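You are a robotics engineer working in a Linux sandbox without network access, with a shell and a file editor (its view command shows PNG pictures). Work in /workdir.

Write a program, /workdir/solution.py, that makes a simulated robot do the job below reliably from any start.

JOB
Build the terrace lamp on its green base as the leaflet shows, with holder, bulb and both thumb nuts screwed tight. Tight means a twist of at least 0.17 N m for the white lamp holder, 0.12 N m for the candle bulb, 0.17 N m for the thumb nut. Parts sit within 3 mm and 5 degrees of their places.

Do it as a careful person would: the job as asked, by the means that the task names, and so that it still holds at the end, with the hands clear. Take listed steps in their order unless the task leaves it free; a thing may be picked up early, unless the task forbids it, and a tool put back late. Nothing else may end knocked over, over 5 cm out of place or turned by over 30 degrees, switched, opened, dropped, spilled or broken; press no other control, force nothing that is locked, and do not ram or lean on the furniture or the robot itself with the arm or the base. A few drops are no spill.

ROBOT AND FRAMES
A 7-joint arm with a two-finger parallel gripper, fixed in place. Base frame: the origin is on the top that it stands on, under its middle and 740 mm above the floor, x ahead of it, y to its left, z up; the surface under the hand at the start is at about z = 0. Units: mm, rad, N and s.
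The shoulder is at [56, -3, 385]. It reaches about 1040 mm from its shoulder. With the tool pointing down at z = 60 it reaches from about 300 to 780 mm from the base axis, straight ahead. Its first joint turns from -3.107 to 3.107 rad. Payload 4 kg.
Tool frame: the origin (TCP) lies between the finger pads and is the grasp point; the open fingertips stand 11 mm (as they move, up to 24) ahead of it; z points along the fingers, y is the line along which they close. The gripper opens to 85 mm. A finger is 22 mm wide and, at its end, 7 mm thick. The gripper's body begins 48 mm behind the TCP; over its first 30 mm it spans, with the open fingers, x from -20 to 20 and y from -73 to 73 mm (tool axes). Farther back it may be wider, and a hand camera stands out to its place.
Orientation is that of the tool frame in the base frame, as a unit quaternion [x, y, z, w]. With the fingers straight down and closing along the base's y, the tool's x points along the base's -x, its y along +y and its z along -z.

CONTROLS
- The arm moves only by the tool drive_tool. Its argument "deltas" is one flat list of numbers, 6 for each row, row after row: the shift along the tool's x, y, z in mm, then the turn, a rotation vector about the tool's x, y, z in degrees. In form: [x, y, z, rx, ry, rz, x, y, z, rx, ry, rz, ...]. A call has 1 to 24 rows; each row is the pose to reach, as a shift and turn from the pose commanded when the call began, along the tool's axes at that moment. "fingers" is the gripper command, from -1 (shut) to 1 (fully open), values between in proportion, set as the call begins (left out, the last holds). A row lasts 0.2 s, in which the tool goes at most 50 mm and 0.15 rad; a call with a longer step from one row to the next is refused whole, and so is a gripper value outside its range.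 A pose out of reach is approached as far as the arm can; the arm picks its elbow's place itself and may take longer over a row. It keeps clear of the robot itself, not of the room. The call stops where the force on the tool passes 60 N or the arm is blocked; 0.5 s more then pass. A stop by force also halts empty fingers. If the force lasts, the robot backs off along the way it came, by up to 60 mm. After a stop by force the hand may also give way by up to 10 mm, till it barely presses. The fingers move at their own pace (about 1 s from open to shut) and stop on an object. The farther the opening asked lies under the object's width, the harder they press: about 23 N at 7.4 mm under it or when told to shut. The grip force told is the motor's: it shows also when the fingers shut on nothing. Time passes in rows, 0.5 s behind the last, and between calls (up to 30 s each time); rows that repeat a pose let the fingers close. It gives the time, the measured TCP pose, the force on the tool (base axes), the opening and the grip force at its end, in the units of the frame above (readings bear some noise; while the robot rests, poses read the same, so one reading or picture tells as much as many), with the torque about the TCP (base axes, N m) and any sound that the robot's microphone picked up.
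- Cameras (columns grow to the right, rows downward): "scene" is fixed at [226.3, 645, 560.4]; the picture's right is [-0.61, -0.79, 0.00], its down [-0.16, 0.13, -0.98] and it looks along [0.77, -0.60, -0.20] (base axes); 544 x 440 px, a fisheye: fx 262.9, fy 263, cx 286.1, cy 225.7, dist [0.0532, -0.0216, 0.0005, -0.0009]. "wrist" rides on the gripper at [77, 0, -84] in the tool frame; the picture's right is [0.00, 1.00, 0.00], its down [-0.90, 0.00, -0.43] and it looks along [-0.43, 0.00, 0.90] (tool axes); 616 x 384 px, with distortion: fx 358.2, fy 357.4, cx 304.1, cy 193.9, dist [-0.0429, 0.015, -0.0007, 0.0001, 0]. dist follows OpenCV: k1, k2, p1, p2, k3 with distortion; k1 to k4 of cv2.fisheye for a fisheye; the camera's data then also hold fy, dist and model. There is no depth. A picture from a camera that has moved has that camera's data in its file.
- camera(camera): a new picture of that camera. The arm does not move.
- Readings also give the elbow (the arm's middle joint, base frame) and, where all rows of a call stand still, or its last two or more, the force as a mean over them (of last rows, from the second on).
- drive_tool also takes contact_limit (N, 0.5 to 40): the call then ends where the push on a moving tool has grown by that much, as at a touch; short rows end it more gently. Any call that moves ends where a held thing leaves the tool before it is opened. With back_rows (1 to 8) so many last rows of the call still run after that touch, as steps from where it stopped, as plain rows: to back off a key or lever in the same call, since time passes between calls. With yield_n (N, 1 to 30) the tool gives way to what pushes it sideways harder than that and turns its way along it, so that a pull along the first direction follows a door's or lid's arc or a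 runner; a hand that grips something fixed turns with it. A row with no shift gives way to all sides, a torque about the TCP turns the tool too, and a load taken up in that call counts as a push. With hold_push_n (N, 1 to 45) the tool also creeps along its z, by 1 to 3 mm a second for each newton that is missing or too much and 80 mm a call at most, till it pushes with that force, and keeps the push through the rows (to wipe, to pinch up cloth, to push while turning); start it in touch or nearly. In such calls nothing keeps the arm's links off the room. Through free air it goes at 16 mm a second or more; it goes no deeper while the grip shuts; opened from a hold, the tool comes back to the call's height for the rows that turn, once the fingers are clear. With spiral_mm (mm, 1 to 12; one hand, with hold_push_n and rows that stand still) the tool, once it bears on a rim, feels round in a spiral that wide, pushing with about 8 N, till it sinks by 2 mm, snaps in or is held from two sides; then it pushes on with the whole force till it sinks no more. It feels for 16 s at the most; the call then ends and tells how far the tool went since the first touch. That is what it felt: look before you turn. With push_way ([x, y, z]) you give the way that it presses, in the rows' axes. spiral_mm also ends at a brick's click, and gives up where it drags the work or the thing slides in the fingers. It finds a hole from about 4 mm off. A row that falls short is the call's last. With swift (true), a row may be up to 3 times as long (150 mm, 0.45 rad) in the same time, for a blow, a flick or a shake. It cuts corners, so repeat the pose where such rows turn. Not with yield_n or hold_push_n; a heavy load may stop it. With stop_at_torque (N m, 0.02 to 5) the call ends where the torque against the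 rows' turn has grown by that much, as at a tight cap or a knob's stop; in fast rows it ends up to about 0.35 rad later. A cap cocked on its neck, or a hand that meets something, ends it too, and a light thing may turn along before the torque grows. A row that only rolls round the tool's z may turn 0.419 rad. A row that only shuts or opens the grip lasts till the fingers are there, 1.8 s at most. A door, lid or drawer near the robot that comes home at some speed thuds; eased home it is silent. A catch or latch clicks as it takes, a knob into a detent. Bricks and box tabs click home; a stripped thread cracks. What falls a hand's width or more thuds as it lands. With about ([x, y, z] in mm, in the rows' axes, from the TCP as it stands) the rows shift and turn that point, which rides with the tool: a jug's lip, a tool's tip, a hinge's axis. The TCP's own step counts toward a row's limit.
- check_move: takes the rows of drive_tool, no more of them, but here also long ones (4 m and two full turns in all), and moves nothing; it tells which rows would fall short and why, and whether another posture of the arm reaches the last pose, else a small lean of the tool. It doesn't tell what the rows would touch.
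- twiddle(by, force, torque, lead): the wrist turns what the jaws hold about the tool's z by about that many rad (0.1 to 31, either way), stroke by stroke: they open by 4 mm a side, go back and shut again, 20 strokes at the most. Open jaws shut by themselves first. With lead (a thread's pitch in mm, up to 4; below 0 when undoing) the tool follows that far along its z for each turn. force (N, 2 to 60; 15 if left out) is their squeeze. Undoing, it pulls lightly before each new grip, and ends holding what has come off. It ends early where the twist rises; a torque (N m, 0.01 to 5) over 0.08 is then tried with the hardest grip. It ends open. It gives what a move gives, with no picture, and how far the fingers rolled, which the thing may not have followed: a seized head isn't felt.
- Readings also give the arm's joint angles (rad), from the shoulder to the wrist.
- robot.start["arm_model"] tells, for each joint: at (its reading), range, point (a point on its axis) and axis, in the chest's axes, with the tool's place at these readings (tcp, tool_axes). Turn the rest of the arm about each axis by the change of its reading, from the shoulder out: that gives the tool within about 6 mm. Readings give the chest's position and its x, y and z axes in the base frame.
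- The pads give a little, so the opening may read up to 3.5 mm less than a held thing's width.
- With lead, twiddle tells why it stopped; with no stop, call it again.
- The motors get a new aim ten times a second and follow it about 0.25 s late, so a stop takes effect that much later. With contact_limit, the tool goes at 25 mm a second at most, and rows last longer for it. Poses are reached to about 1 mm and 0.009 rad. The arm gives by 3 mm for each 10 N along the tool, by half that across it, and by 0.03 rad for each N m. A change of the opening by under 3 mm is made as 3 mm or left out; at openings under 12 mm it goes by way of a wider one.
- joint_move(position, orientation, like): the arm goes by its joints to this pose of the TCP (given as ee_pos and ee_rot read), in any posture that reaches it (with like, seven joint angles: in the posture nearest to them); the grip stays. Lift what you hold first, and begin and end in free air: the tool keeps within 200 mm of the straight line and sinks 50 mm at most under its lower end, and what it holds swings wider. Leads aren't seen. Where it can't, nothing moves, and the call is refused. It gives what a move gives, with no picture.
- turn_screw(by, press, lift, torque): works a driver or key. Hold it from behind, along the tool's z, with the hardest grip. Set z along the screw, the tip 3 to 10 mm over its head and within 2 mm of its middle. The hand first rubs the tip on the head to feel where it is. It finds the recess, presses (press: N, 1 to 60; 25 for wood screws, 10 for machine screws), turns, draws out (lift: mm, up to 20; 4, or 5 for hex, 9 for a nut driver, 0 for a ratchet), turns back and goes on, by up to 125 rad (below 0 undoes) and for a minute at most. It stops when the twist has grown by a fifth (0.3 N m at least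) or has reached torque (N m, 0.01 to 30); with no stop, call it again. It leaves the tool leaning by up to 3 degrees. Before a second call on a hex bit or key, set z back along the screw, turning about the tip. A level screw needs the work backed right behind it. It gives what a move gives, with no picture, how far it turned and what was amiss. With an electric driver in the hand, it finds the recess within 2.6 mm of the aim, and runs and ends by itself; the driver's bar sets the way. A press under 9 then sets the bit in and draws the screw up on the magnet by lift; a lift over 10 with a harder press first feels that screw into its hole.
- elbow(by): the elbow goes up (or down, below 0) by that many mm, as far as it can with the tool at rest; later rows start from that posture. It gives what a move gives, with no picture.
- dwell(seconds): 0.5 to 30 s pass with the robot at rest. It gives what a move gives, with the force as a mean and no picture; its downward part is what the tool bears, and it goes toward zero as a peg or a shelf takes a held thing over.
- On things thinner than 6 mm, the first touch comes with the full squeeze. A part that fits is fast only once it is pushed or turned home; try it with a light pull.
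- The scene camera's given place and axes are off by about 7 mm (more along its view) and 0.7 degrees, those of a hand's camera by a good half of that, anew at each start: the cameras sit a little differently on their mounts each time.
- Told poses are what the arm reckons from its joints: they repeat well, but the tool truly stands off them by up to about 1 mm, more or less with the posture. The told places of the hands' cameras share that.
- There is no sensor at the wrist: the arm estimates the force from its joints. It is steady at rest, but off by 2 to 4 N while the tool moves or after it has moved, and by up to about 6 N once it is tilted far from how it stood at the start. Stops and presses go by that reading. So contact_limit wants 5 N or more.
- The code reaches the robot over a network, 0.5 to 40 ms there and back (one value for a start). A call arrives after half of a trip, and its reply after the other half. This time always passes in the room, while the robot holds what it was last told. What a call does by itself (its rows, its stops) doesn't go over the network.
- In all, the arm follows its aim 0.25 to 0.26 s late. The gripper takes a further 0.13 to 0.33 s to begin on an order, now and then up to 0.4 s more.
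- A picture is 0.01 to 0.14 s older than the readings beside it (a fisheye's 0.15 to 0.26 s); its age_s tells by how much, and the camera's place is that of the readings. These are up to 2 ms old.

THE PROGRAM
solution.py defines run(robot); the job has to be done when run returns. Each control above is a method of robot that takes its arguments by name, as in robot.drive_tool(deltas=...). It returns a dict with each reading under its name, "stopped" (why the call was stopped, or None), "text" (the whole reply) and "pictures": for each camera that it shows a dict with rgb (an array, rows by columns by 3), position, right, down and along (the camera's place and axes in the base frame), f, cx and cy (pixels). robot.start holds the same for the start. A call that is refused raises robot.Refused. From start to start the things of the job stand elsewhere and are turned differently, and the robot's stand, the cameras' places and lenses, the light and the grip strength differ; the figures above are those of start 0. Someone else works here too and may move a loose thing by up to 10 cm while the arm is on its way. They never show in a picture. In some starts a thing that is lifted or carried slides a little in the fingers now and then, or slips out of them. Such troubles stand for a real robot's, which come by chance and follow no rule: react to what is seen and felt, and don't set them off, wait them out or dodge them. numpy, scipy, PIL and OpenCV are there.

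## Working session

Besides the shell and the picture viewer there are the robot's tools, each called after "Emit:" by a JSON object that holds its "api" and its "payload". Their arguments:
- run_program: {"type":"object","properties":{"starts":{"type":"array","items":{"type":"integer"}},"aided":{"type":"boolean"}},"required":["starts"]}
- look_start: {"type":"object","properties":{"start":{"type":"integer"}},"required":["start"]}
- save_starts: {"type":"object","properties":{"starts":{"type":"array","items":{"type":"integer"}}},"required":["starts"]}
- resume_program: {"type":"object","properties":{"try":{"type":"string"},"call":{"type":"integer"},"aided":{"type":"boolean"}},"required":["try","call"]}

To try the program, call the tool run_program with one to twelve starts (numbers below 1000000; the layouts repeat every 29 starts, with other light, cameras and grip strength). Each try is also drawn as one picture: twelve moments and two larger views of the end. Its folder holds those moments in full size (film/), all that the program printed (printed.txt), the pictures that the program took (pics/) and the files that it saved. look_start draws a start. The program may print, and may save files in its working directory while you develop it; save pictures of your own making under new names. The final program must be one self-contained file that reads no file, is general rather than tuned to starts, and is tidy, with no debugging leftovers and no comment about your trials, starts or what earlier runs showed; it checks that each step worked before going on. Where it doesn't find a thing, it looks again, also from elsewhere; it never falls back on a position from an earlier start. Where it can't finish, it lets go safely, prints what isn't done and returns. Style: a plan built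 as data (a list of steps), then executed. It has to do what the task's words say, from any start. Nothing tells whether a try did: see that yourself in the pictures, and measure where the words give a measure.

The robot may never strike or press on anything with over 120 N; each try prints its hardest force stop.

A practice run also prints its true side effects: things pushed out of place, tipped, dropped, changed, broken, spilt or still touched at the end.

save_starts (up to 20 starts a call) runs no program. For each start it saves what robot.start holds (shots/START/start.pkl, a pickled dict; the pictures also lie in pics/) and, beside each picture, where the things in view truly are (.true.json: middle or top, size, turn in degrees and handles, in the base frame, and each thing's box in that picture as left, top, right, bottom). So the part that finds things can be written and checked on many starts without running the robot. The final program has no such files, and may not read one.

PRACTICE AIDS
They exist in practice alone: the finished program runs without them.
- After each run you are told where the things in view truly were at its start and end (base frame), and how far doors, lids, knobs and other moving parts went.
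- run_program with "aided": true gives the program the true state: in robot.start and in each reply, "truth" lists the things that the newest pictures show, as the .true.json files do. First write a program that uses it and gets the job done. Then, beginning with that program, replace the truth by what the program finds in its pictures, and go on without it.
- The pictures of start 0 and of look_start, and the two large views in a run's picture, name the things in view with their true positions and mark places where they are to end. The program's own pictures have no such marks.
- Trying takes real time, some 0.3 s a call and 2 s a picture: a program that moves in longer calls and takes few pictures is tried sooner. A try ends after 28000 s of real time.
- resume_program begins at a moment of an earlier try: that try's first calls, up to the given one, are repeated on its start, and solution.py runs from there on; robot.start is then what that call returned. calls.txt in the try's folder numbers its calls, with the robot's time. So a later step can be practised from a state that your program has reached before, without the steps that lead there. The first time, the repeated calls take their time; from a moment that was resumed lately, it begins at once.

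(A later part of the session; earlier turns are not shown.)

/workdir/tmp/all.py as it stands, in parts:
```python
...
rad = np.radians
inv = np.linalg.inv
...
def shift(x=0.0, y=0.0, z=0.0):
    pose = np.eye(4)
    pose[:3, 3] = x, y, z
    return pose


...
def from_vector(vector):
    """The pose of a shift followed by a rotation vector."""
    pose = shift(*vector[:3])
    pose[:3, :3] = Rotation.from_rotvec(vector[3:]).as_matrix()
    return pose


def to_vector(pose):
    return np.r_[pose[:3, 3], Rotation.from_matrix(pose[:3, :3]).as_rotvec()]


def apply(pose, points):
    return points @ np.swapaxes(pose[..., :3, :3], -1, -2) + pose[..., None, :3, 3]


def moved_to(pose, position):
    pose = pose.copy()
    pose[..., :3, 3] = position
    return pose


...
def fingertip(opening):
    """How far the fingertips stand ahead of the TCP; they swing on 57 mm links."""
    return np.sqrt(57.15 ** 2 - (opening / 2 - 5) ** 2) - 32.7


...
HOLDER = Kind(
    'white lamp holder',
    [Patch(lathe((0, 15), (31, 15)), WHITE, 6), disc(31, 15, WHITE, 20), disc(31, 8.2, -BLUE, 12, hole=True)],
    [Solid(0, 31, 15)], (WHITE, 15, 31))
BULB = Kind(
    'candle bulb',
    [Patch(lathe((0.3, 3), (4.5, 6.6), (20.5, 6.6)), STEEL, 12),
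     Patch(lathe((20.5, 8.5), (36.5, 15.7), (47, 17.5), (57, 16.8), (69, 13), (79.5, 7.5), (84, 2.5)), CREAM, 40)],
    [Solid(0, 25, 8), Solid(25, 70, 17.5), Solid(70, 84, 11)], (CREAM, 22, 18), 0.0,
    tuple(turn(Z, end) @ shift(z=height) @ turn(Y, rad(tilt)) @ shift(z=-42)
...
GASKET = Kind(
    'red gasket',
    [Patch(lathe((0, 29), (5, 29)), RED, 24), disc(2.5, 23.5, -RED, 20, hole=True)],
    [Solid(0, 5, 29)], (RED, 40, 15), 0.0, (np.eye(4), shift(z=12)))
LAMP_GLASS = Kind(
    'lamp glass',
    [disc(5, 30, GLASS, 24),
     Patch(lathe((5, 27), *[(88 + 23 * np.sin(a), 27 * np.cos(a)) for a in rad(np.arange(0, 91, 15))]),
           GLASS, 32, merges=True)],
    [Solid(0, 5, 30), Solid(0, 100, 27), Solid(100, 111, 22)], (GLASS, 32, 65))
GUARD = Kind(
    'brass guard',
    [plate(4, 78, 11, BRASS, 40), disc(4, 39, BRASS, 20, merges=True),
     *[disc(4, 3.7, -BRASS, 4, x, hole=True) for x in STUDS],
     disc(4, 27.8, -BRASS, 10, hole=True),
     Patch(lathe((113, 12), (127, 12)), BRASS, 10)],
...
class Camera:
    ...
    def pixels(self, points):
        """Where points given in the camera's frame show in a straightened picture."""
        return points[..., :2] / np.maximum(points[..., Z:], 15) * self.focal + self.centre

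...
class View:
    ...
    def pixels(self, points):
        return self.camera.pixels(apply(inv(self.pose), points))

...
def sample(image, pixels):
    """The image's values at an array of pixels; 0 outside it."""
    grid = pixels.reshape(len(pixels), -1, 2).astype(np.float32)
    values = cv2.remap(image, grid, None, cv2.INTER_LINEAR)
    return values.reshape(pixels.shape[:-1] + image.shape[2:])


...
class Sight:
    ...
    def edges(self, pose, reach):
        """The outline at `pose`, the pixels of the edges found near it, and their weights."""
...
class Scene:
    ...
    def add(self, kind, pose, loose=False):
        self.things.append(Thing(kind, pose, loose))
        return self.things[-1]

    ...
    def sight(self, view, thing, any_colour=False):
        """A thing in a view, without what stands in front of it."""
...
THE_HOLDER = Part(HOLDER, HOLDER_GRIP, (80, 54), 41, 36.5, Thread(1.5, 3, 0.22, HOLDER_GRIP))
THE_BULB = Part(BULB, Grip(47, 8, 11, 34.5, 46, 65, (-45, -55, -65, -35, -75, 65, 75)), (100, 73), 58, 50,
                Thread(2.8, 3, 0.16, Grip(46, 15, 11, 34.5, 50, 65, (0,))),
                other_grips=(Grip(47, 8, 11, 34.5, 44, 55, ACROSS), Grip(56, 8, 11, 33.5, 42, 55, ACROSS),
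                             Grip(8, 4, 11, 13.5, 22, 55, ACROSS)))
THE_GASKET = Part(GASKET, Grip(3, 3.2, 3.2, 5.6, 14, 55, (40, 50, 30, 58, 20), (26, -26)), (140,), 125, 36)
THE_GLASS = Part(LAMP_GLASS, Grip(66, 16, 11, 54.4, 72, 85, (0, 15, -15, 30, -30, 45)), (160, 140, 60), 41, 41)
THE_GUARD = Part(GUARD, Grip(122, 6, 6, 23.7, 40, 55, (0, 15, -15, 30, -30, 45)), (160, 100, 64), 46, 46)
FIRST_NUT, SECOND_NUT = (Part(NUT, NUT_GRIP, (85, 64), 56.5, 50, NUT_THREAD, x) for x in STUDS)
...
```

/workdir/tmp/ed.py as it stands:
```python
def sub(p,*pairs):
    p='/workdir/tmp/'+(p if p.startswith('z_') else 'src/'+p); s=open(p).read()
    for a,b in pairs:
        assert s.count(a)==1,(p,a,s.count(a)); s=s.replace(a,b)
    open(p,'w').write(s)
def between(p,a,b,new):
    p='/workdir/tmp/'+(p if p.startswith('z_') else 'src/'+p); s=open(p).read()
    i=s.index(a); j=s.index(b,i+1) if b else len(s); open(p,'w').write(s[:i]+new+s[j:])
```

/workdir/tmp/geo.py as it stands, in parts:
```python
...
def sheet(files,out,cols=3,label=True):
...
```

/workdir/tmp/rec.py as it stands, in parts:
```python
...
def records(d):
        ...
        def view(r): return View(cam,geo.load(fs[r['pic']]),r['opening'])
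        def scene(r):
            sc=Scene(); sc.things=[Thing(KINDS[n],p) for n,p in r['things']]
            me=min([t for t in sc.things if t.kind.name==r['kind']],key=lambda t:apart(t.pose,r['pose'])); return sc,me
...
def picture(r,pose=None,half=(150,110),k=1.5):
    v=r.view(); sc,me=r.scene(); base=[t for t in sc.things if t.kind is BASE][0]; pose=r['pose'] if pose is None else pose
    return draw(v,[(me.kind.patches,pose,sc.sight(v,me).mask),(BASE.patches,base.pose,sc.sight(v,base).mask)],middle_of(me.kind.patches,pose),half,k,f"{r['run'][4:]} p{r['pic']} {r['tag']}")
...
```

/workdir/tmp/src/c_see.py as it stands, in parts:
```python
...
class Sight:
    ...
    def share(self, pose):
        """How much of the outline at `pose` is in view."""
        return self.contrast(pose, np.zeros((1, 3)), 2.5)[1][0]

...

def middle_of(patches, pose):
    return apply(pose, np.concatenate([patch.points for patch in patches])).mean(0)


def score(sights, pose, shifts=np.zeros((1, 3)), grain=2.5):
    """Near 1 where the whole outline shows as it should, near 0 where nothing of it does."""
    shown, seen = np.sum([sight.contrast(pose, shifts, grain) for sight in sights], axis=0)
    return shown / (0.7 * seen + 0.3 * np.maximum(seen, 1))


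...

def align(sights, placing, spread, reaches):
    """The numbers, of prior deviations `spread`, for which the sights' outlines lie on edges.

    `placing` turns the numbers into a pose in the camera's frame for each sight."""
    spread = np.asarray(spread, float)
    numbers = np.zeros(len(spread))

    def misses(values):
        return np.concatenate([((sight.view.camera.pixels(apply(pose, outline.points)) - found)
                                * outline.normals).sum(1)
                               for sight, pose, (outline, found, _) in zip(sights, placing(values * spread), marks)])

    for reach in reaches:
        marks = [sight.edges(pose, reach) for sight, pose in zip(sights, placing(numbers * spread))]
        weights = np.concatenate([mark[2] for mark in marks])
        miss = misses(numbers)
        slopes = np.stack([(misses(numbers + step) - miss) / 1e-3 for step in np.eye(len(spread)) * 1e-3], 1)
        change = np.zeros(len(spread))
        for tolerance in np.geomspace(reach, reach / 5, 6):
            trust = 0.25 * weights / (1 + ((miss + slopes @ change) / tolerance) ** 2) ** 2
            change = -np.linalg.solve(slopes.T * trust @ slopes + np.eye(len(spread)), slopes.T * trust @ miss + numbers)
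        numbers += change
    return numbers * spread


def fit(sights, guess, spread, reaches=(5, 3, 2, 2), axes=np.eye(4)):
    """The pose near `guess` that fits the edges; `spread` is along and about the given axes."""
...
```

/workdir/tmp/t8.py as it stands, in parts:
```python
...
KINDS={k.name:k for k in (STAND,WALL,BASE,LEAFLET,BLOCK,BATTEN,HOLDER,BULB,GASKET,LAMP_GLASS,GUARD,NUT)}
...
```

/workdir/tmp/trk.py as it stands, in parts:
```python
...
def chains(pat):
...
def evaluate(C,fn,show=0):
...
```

View /workdir/tmp/a.png

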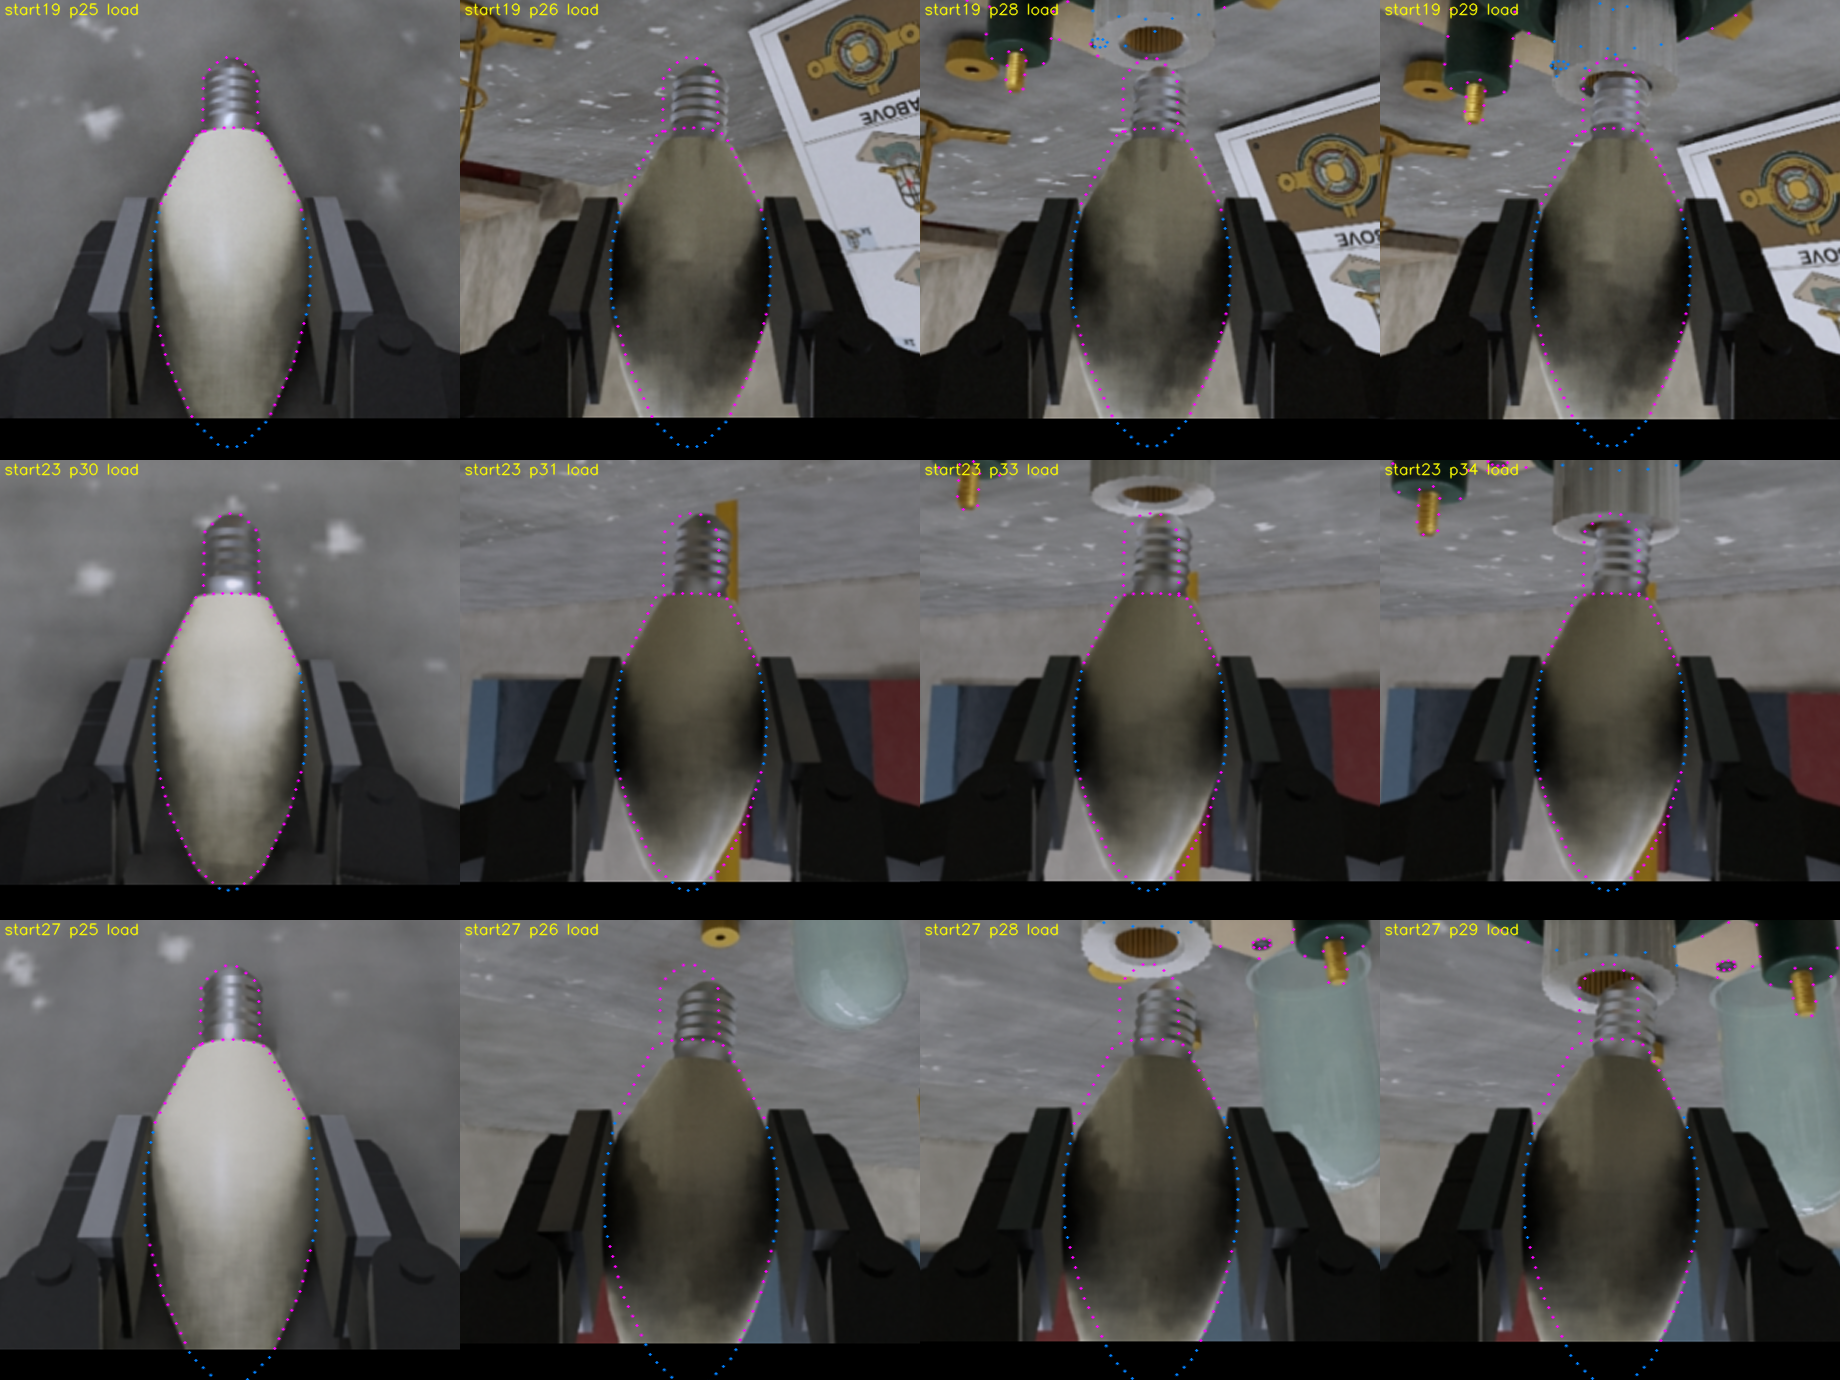

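```bash
cd /workdir/tmp; python - <<'F'
from ed import *
sub('c_see.py',('''def align(sights, placing, spread, reaches):''','''def align(sights, placing, spread, reaches, start=0.0):'''),
('''    numbers = np.zeros(len(spread))

''','''    numbers = start / spread

'''))
F
cat > trk2.py <<'F'
from trk import *
def make2(spread,margin=0.04,tops=3,grain=0.9,tilt=4,rad_mm=6,reaches=(4,3,2,2),tight=None):
    def tr(sight,pose,first):
        tool=sight.view.tool; axes=moved_to(tool,apply(tool,np.array([[0,0,fingertip(sight.view.opening)-8]]))[0])
        f=lambda n: axes@from_vector(n)@inv(axes)@first
        steps=np.arange(-6,7)*rad_mm/6; sh=np.array([(x,0,z) for x in steps for z in steps if np.hypot(x,z)<=rad_mm+.1])
        found=[]
        for a,b in product(rad([-tilt,0,tilt]),repeat=2):
            rv=(inv(tool)@first)[:3,:3]@[a,b,0]; N=np.c_[sh,np.tile(rv,(len(sh),1))]
            s=score([sight],f(np.r_[0,0,0,rv]),sh@axes[:3,:3].T,grain)-0.002*((N/[1.5,1,1.5,.04,.04,.04])**2).sum(1); found.append((s.max(),N[s.argmax()]))
        found.sort(key=lambda x:-x[0]); cam=inv(sight.view.pose)
        P=[f(align([sight],lambda n:[cam@f(n)],spread,reaches,st)) for st in [0.]+[n for _,n in found[:tops]]]
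        if tight: P[0]=f(align([sight],lambda n:[cam@f(n)],tight,reaches))
        sc=np.array([score([sight],p,grain=0.5)[0] for p in P]); sc[0]+=margin
        return P[sc.argmax()]
    return tr
C=[c for c in chains(['037','038','044','047']) if not ('bulb' in c[0]['kind'] and c[0]['run'][:3]=='047' and c[0]['run'][-2:] in('17','18','25','26','28'))]
for c in C:
    del c[6:]
    k=KINDS[c[0]['kind']]; z=c[0]['nominal'][2,3]; dz={GASKET:12,BULB:z}.get(k,0)-z
    if abs(dz)<2: c[0]['nominal']=shift(z=dz)@c[0]['nominal']
if __name__=='__main__':
    evaluate(C,lambda s,p,f:f,1)
    for kw in [dict(spread=[1,.3,1,.02,.02,.02]),dict(spread=[.5,.2,.5,.01,.01,.01])]:
        t0=time.time(); evaluate(C,make2(**kw),1); print(time.time()-t0)
F
python trk2.py
```

```text
037_start13 gasket p42:1.6/0v4 p43:1.7/1v4 p44:1.6/0v4 p45:1.9/0v4
038_start13 gasket p42:2.0/0v3 p43:1.7/0v3 p44:1.6/1v3 p45:1.0/1v3
038_start16 e bulb p25:2.0/102v101 p26:2.9/0v0 p27:3.3/0v0 p28:2.9/0v1 p29:2.7/0v0
044_start18 holder p14:2.9/0v0 p15:2.6/0v0 p16:2.8/0v0 p17:2.3/0v0 p18:2.4/0v0
044_start19 e bulb p25:1.4/101v101 p26:2.1/0v4 p27:2.6/0v4 p28:3.1/0v3 p29:2.3/0v3 p30:2.4/0v3
044_start19 gasket p46:1.5/0v1 p47:1.9/0v2 p48:1.8/1v1 p49:1.9/0v1
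044_start19 mb nut p71:3.3/1v0 p72:3.1/0v1 p73:2.9/1v1 p74:3.2/1v1 p75:1.0/0v0
044_start19 mb nut p82:3.2/0v1 p83:2.5/0v5 p84:2.4/0v5 p85:2.5/0v5 p86:2.2/0v1
044_start22 gasket p38:2.9/0v0 p39:2.1/0v1 p40:1.8/0v1 p41:2.3/1v1
044_start23 e bulb p30:3.2/101v101 p31:1.2/0v4 p32:0.7/0v4 p33:1.3/0v4 p34:0.7/0v4 p35:0.5/0v5
044_start23 gasket p46:2.3/0v4 p47:2.2/0v4 p48:2.5/0v3 p49:2.4/0v4
047_start21 e bulb p30:2.9/102v101 p31:2.0/0v1 p32:1.9/0v1 p33:2.1/0v1 p34:1.3/1v0
047_start27 e bulb p25:2.4/102v101 p26:6.1/0v6 p27:6.2/0v6 p28:6.3/0v6 p29:6.1/0v6 p30:5.9/0v6
047_start27 gasket p57:2.2/0v2 p58:1.9/0v2 p59:2.4/0v2 p60:1.7/0v2
holder  n100 pos 1.14 >2.6:3 tilt 0.35 >1.9:0 | e bulb  n76 pos 1.69 >2.6:13 tilt 1.27 >1.9:15 | gasket  n40 pos 1.90 >2.6:1 tilt 1.47 >1.9:14 |  glass  n48 pos 1.07 >2.6:0 tilt 0.33 >1.9:0 |  guard  n49 pos 1.07 >2.6:0 tilt 0.52 >1.9:0 | mb nut  n81 pos 1.23 >2.6:5 tilt 0.60 >1.9:3 | 
037_start13 gasket p42:1.3/2v4 p43:1.2/3v4 p44:1.2/3v4 p45:1.3/2v4
044_start19 e bulb p25:0.8/101v101 p26:1.0/2v4 p27:2.4/0v4 p28:2.3/0v3 p29:1.8/1v3 p30:1.8/0v3
044_start19 mb nut p71:3.0/1v0 p72:2.9/0v1 p73:2.6/0v1 p74:3.0/0v1 p75:1.6/0v0
044_start19 mb nut p82:3.1/0v1 p83:2.4/0v5 p84:2.3/0v5 p85:2.3/0v5 p86:1.9/0v1
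044_start23 e bulb p30:2.9/101v101 p31:1.9/2v4 p32:1.0/1v4 p33:1.7/2v4 p34:0.7/2v4 p35:1.3/2v5
044_start23 gasket p46:2.0/2v4 p47:1.0/2v4 p48:1.7/2v3 p49:1.6/2v4
047_start27 e bulb p25:1.7/102v101 p26:5.4/1v6 p27:5.4/1v6 p28:5.7/1v6 p29:5.3/1v6 p30:5.2/0v6
047_start27  glass p64:1.2/0v0 p65:0.4/0v1 p66:1.3/0v0 p67:0.5/0v1 p68:1.0/1v0 p69:2.8/1v1
holder  n100 pos 1.18 >2.6:0 tilt 0.41 >1.9:0 | e bulb  n76 pos 1.50 >2.6:6 tilt 1.02 >1.9:15 | gasket  n40 pos 1.14 >2.6:0 tilt 0.76 >1.9:3 |  glass  n48 pos 1.13 >2.6:1 tilt 0.52 >1.9:0 |  guard  n49 pos 0.91 >2.6:0 tilt 0.31 >1.9:0 | mb nut  n81 pos 1.33 >2.6:5 tilt 0.65 >1.9:3 | 
15.52532410621643
037_start13 gasket p42:0.7/0v4 p43:1.3/1v4 p44:1.2/1v4 p45:1.7/0v4
038_start13 gasket p42:1.1/0v3 p43:1.1/1v3 p44:0.9/1v3 p45:0.5/1v3
038_start16 e bulb p25:1.6/102v101 p26:2.2/0v0 p27:2.7/0v0 p28:2.4/0v1 p29:2.3/0v0
044_start18 holder p14:2.7/0v0 p15:2.5/0v0 p16:2.6/0v0 p17:2.1/0v0 p18:2.3/0v0
044_start19 e bulb p25:0.9/101v101 p26:1.9/0v4 p27:2.5/0v4 p28:3.1/0v3 p29:2.3/0v3 p30:2.4/0v3
044_start19 gasket p46:1.4/0v1 p47:1.7/0v2 p48:1.6/1v1 p49:1.6/0v1
044_start19 mb nut p71:3.1/1v0 p72:3.0/0v1 p73:2.7/0v1 p74:3.0/0v1 p75:1.5/0v0
044_start19 mb nut p82:3.2/0v1 p83:2.4/0v5 p84:2.3/0v5 p85:2.4/0v5 p86:2.0/0v1
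044_start22 gasket p38:2.7/0v0 p39:0.8/1v1 p40:0.5/0v1 p41:1.3/1v1
044_start23 e bulb p30:2.8/101v101 p31:1.3/0v4 p32:1.0/0v4 p33:1.4/0v4 p34:1.0/0v4 p35:0.6/0v5
044_start23 gasket p46:2.3/0v4 p47:2.1/0v4 p48:2.5/0v3 p49:2.4/0v4
047_start21 e bulb p30:2.7/102v101 p31:2.0/0v1 p32:1.8/0v1 p33:2.1/0v1 p34:1.3/0v0
047_start27 e bulb p25:2.1/102v101 p26:6.1/0v6 p27:6.1/0v6 p28:6.2/0v6 p29:6.1/0v6 p30:5.9/0v6
047_start27 gasket p57:2.1/0v2 p58:1.8/0v2 p59:2.4/0v2 p60:1.6/0v2
holder  n100 pos 1.19 >2.6:1 tilt 0.35 >1.9:0 | e bulb  n76 pos 1.61 >2.6:9 tilt 1.23 >1.9:15 | gasket  n40 pos 1.62 >2.6:1 tilt 1.40 >1.9:14 |  glass  n48 pos 1.08 >2.6:0 tilt 0.40 >1.9:0 |  guard  n49 pos 0.90 >2.6:0 tilt 0.33 >1.9:0 | mb nut  n81 pos 1.31 >2.6:5 tilt 0.61 >1.9:3 | 
16.218878507614136
```

```bash
cd /workdir/tmp; cat > trk3.py <<'F'
from trk2 import *
def sharp(sight,pose,tol=1.0):
    cam=inv(sight.view.pose)@pose; ol,found,w=sight.edges(cam,3); px=sight.view.camera.pixels(apply(cam,ol.points))
    m=((px-found)*ol.normals).sum(1); seen=sample(sight.mask,px[None])[0]>0
    return (w*np.exp(-(m/tol)**2)*seen).sum()/max(seen.sum(),1)
if __name__=='__main__':
  ims=[]
  for c in C:
    if 'bulb' in c[0]['kind'] and c[0]['run'] in('047_start27','044_start19','044_start23','044_start20') and len(c)>3:
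        first=inv(c[0]['tool'])@c[0]['nominal']
        for r in c[1:3]:
            v=r.view(); v.tool=r['tool']; sc,me=r.scene(); s=sc.sight(v,me,True); g=r['tool']@first
            p=make2([2,.5,2,.05,.05,.05],margin=-1)(s,g,g); print(r['run'],r['pic'],[round(float(x),2) for q in (g,p) for x in (score([s],q,grain=.5)[0],sharp(s,q))],to_vector(inv(g)@p)*[1,1,1,57,57,57])
            ims.append(picture(r,p,(110,150),2))
  geo.sheet(ims,'/workdir/tmp/a.png',4)
F
python trk3.py
```

```text
044_start19 26 [0.32, 0.18, 0.52, 0.58] [ 1.27  2.13  2.53  2.56 -0.26  0.02]
044_start19 27 [0.33, 0.22, 0.52, 0.52] [0.5  2.56 2.53 3.01 0.22 0.01]
044_start20 31 [0.47, 0.35, 0.69, 0.66] [ 0.49  0.51  0.68  0.69 -1.06  0.15]
044_start20 32 [0.48, 0.33, 0.65, 0.65] [ 0.43  0.49  0.72  0.69 -1.    0.14]
044_start23 31 [0.4, 0.15, 0.64, 0.62] [ 1.26  2.72  1.26  3.2  -1.44 -0.08]
044_start23 32 [0.39, 0.13, 0.6, 0.6] [ 0.98  2.94  1.26  3.38 -1.24 -0.09]
047_start27 26 [0.22, 0.05, 0.61, 0.66] [-0.21  4.57  6.25  5.51 -1.12  0.  ]
047_start27 27 [0.25, 0.04, 0.59, 0.67] [-0.42  4.59  6.26  5.53 -0.91 -0.01]
```

View /workdir/tmp/a.png

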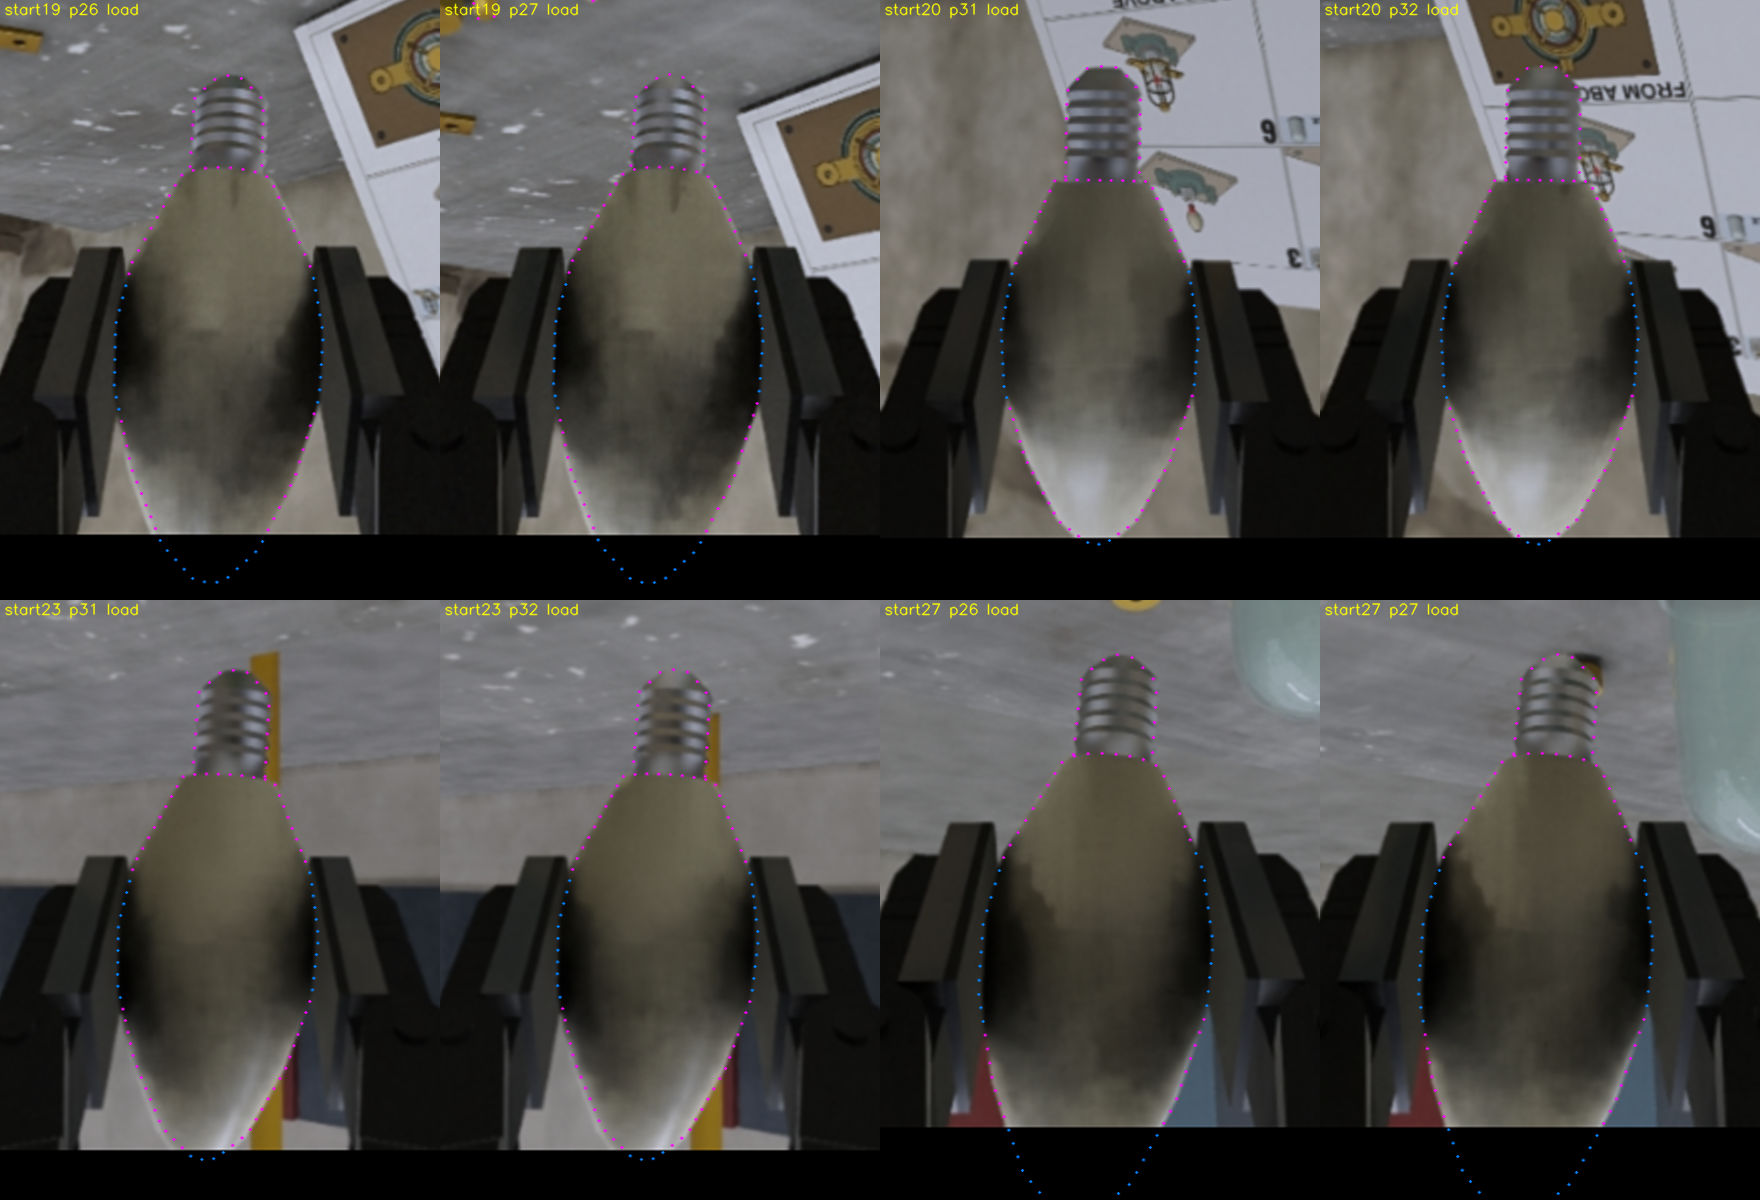

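```bash
cd /workdir/tmp; cat > trk4.py <<'F'
from trk2 import *
for kw in [dict(spread=[2,.5,2,.05,.05,.05],margin=0.0),dict(spread=[2,.5,2,.05,.05,.05],tight=[1,.3,1,.01,.01,.01],margin=.06),dict(spread=[2,.5,2,.05,.05,.05],tight=[1,.3,1,.02,.02,.02],margin=.1)]:
    print(kw); evaluate(C,make2(**kw),kw['margin']<0.1)
F
python trk4.py
```

```text
{'spread': [2, 0.5, 2, 0.05, 0.05, 0.05], 'margin': 0.0}
037_start13 e bulb p25:1.8/101v101 p26:2.0/105v102
037_start14 e bulb p25:2.6/102v102 p26:1.2/101v101
038_start16 gasket p37:1.2/2v0 p38:1.6/3v1 p39:0.4/5v1 p40:1.0/1v1
044_start18 e bulb p32:1.8/100v101 p33:1.0/100v102
044_start19 mb nut p71:2.9/1v0 p72:2.7/1v1 p73:2.6/0v1 p74:3.0/0v1 p75:1.6/1v0
044_start19 mb nut p82:2.7/3v1 p83:1.6/6v5 p84:1.6/6v5 p85:1.5/6v5 p86:1.8/0v1
044_start21 e bulb p25:3.2/102v101 p26:1.3/102v102
044_start23 e bulb p30:2.9/101v101 p31:1.5/3v4 p32:0.6/4v4 p33:1.3/3v4 p34:0.5/3v4 p35:1.2/4v5
044_start24 mb nut p61:1.1/2v0 p62:0.7/2v0 p63:0.6/1v0 p64:0.9/1v0 p65:1.5/1v0
047_start21 e bulb p25:3.6/102v101 p26:2.1/102v102
047_start21 e bulb p30:2.6/101v101 p31:2.5/1v1 p32:2.3/1v1 p33:1.8/1v1 p34:1.1/0v0
047_start27  glass p64:1.3/1v0 p65:1.4/1v1 p66:1.0/1v0 p67:1.3/1v1 p68:1.3/0v0 p69:2.9/1v1
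holder  n100 pos 1.21 >2.6:0 tilt 0.67 >1.9:0 | e bulb  n76 pos 1.31 >2.6:5 tilt 0.54 >1.9:2 | gasket  n40 pos 1.17 >2.6:0 tilt 0.79 >1.9:2 |  glass  n48 pos 1.35 >2.6:1 tilt 0.61 >1.9:0 |  guard  n49 pos 0.98 >2.6:0 tilt 0.36 >1.9:0 | mb nut  n81 pos 1.37 >2.6:5 tilt 0.76 >1.9:1 | 
{'spread': [2, 0.5, 2, 0.05, 0.05, 0.05], 'tight': [1, 0.3, 1, 0.01, 0.01, 0.01], 'margin': 0.06}
037_start14 e bulb p25:2.6/102v102 p26:1.2/101v101
038_start16 gasket p37:0.3/0v0 p38:1.6/3v1 p39:0.4/5v1 p40:1.3/0v1
044_start18 holder p14:2.6/0v0 p15:2.3/0v0 p16:2.5/0v0 p17:2.1/0v0 p18:2.2/0v0
044_start19 mb nut p71:2.9/1v0 p72:2.8/0v1 p73:2.6/0v1 p74:2.9/0v1 p75:1.6/0v0
044_start19 mb nut p82:2.7/3v1 p83:1.6/6v5 p84:1.6/6v5 p85:1.5/6v5 p86:2.0/0v1
044_start23 e bulb p30:2.9/101v101 p31:1.5/3v4 p32:0.6/4v4 p33:1.3/3v4 p34:0.5/3v4 p35:1.2/4v5
047_start21 e bulb p30:2.6/101v101 p31:2.2/0v1 p32:2.1/0v1 p33:2.3/0v1 p34:1.4/0v0
047_start27  glass p64:1.2/0v0 p65:0.4/0v1 p66:1.2/0v0 p67:0.4/0v1 p68:1.3/0v0 p69:2.9/1v1
holder  n100 pos 1.19 >2.6:1 tilt 0.35 >1.9:0 | e bulb  n76 pos 1.24 >2.6:3 tilt 0.45 >1.9:0 | gasket  n40 pos 1.02 >2.6:0 tilt 0.77 >1.9:2 |  glass  n48 pos 1.21 >2.6:1 tilt 0.44 >1.9:0 |  guard  n49 pos 0.91 >2.6:0 tilt 0.34 >1.9:0 | mb nut  n81 pos 1.27 >2.6:5 tilt 0.46 >1.9:0 | 
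{'spread': [2, 0.5, 2, 0.05, 0.05, 0.05], 'tight': [1, 0.3, 1, 0.02, 0.02, 0.02], 'margin': 0.1}
holder  n100 pos 1.18 >2.6:0 tilt 0.41 >1.9:0 | e bulb  n76 pos 1.17 >2.6:1 tilt 0.47 >1.9:1 | gasket  n40 pos 1.04 >2.6:0 tilt 0.64 >1.9:3 |  glass  n48 pos 1.16 >2.6:1 tilt 0.46 >1.9:0 |  guard  n49 pos 0.91 >2.6:0 tilt 0.31 >1.9:0 | mb nut  n81 pos 1.30 >2.6:5 tilt 0.51 >1.9:0 | 
```

```bash
cd /workdir; sed -n '/set the bulb/,$p' runs/047_start18/log.txt | cut -c1-170 | head -8; sed -n '89,96p' runs/047_start18/calls.txt | cut -c1-220; cd tmp; python - <<'F'
from dev import *
fs=sorted(glob.glob('/workdir/runs/047_start18/pics/*wrist.png'))
geo.sheet([cv2.imread(f) for f in fs[23:26]],'/workdir/tmp/a.png',3)
F
```

```text
== set the bulb in the holder c82 t231.8 cpu34
  reach candle bulb [730.  179.2  42.6] lean 3 q [ 0.2  1.1  0.   1.5 -1.1  0.2 -0.2] c82
   reached err [-0.7  3.   0. ] tilt 102
   TROUBLE the fingers missed the candle bulb c94 p24 ['mount', 'take', 'lift', 'shut']
== set the bulb in the holder c98 t255.7 cpu36
  reach candle bulb [713.1 227.3  29.9] lean 2 q [ 0.3  1.2  0.   1.2 -0.1  0.5 -1.3] c98
   reached err [-1.3  0.4  1. ] tilt 81
   load p27 c110 w33.8 [ 0.  -0.1  0.1] [0.5 0.2 0.1] at [-231.    -0.7   26. ] 101.5 err [-0.9 -0.3  0.9] tilt 82
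89 245.2 s drive_tool
90 246.2 s dwell
91 246.2 s camera
92 247.1 s drive_tool
93 249.4 s drive_tool
94 250.6 s drive_tool
95 251.6 s dwell
96 252.9 s drive_tool
```

View /workdir/tmp/a.png

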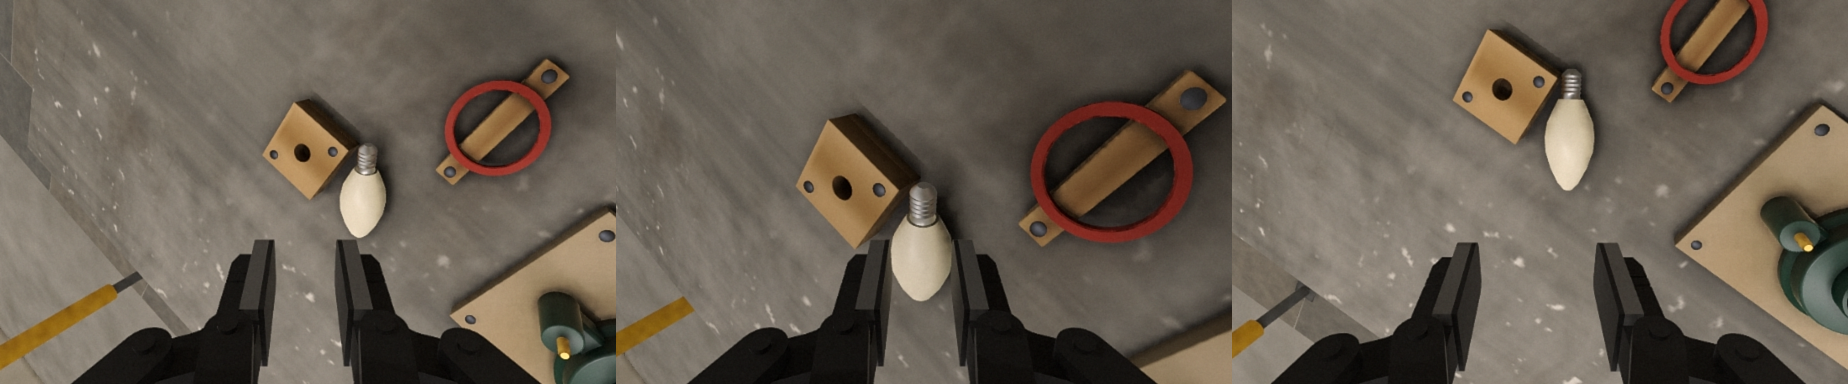

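```bash
cd /workdir/tmp; python - <<'F'
from ed import *
sub('c_see.py',('''def middle_of(patches, pose):''','''def sharpness(sights, pose):
    """The share of the outline in view that lies within a pixel or so of an edge."""
    hits = seen = 0
    for sight in sights:
        local = inv(sight.view.pose) @ pose
        outline, found, weights = sight.edges(local, 3)
        pixels = sight.view.camera.pixels(apply(local, outline.points))
        hits += weights @ np.exp(-((pixels - found) ** 2).sum(1))
        seen += sample(sight.mask, pixels[None]).sum()
    return hits / max(seen, 40)


def middle_of(patches, pose):'''))
F
cat > sit1.py <<'F'
from rec import *
import collections
R=[r for d in sorted(glob.glob('/workdir/runs/04[47]*')) for r in records(d) if r['tag']=='inspect']
NEXT={HOLDER:THE_BULB,BULB:THE_GASKET,GASKET:THE_GLASS,LAMP_GLASS:THE_GUARD,GUARD:FIRST_NUT}
S=collections.defaultdict(list)
def test(r,part,h,v,sc,me,tag):
    for anyc in (False,True):
        s=sc.sight(v,me,anyc); p=fit([s],me.pose,[0.7,0.7,4,0.02,0.02,1e-4],(6,4,3,2,2))
        if s.share(p)>.3: S[part.kind.name[-6:],'any' if anyc else 'col',tag].append((score([s],p)[0],sharpness([s],p)))
for r in R:
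    k=KINDS[r['kind']]; v=r.view(); sc,me=r.scene(); me.pose=r['nominal']
    T=[t for t in r['truth'] if t['name']==k.name and np.linalg.norm(t['centre']-apply(me.pose,np.array([[0,0,k.solids[-1].high/2]]))[0])<3]
    if T: test(r,[p for p in (THE_HOLDER,*NEXT.values()) if p.kind is k][0],0,v,sc,me,'yes')
    if k in NEXT:
        p=NEXT[k]; me=sc.add(p.kind,r['base']@shift(p.x,0,p.release if p.thread else p.seat)); test(r,p,0,v,sc,me,'no')
for k in sorted(S):
    v=np.array(S[k]); print(*k,len(v),'score',np.percentile(v[:,0],[0,10,50,90,100]),'sharp',np.percentile(v[:,1],[0,10,50,90,100]))
F
python sit1.py
```

```text
 glass any no 7 score [0.49 0.55 0.63 0.69 0.73] sharp [0.22 0.24 0.26 0.3  0.34]
 glass any yes 7 score [0.78 0.8  0.83 0.85 0.86] sharp [0.5 0.5 0.7 0.8 0.8]
 glass col no 7 score [-0.38 -0.35 -0.3  -0.15 -0.04] sharp [0.02 0.02 0.04 0.07 0.08]
 glass col yes 7 score [0.56 0.57 0.62 0.67 0.73] sharp [0.63 0.65 0.78 0.82 0.83]
 guard any no 7 score [0.4  0.43 0.51 0.54 0.54] sharp [0.13 0.13 0.18 0.24 0.25]
 guard any yes 7 score [0.57 0.63 0.68 0.75 0.76] sharp [0.77 0.77 0.82 0.84 0.84]
 guard col no 7 score [-0.3  -0.29 -0.25 -0.22 -0.19] sharp [0.   0.   0.02 0.05 0.05]
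 guard col yes 7 score [0.55 0.61 0.68 0.73 0.73] sharp [0.77 0.78 0.8  0.84 0.85]
e bulb any no 30 score [0.33 0.35 0.57 0.73 0.82] sharp [0.07 0.08 0.11 0.14 0.2 ]
e bulb any yes 14 score [0.65 0.67 0.8  0.85 0.86] sharp [0.51 0.53 0.75 0.87 0.9 ]
e bulb col no 30 score [-0.22 -0.15 -0.04  0.1   0.16] sharp [0.   0.01 0.03 0.09 0.11]
e bulb col yes 14 score [-0.04  0.07  0.69  0.8   0.83] sharp [0.19 0.25 0.74 0.81 0.83]
gasket any no 21 score [0.44 0.45 0.48 0.54 0.62] sharp [0.21 0.25 0.29 0.33 0.33]
gasket any yes 2 score [0.61 0.61 0.63 0.65 0.66] sharp [0.77 0.77 0.79 0.8  0.8 ]
gasket col no 21 score [-0.04 -0.02  0.08  0.12  0.13] sharp [0.   0.   0.   0.01 0.01]
gasket col yes 2 score [0.6  0.6  0.62 0.64 0.65] sharp [0.85 0.85 0.87 0.88 0.89]
holder any yes 30 score [0.96 0.97 0.98 0.99 1.  ] sharp [0.59 0.63 0.67 0.7  0.71]
holder col yes 30 score [0.9  0.91 0.98 1.   1.  ] sharp [0.62 0.65 0.68 0.71 0.72]
mb nut any no 5 score [0.52 0.57 0.69 0.75 0.77] sharp [0.11 0.18 0.29 0.3  0.31]
mb nut any yes 30 score [0.8  0.83 0.88 0.91 0.93] sharp [0.61 0.64 0.76 0.82 0.84]
mb nut col no 5 score [0.28 0.33 0.53 0.69 0.72] sharp [0.1  0.14 0.21 0.22 0.22]
mb nut col yes 30 score [0.23 0.65 0.81 0.87 0.9 ] sharp [0.46 0.56 0.7  0.76 0.79]
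```

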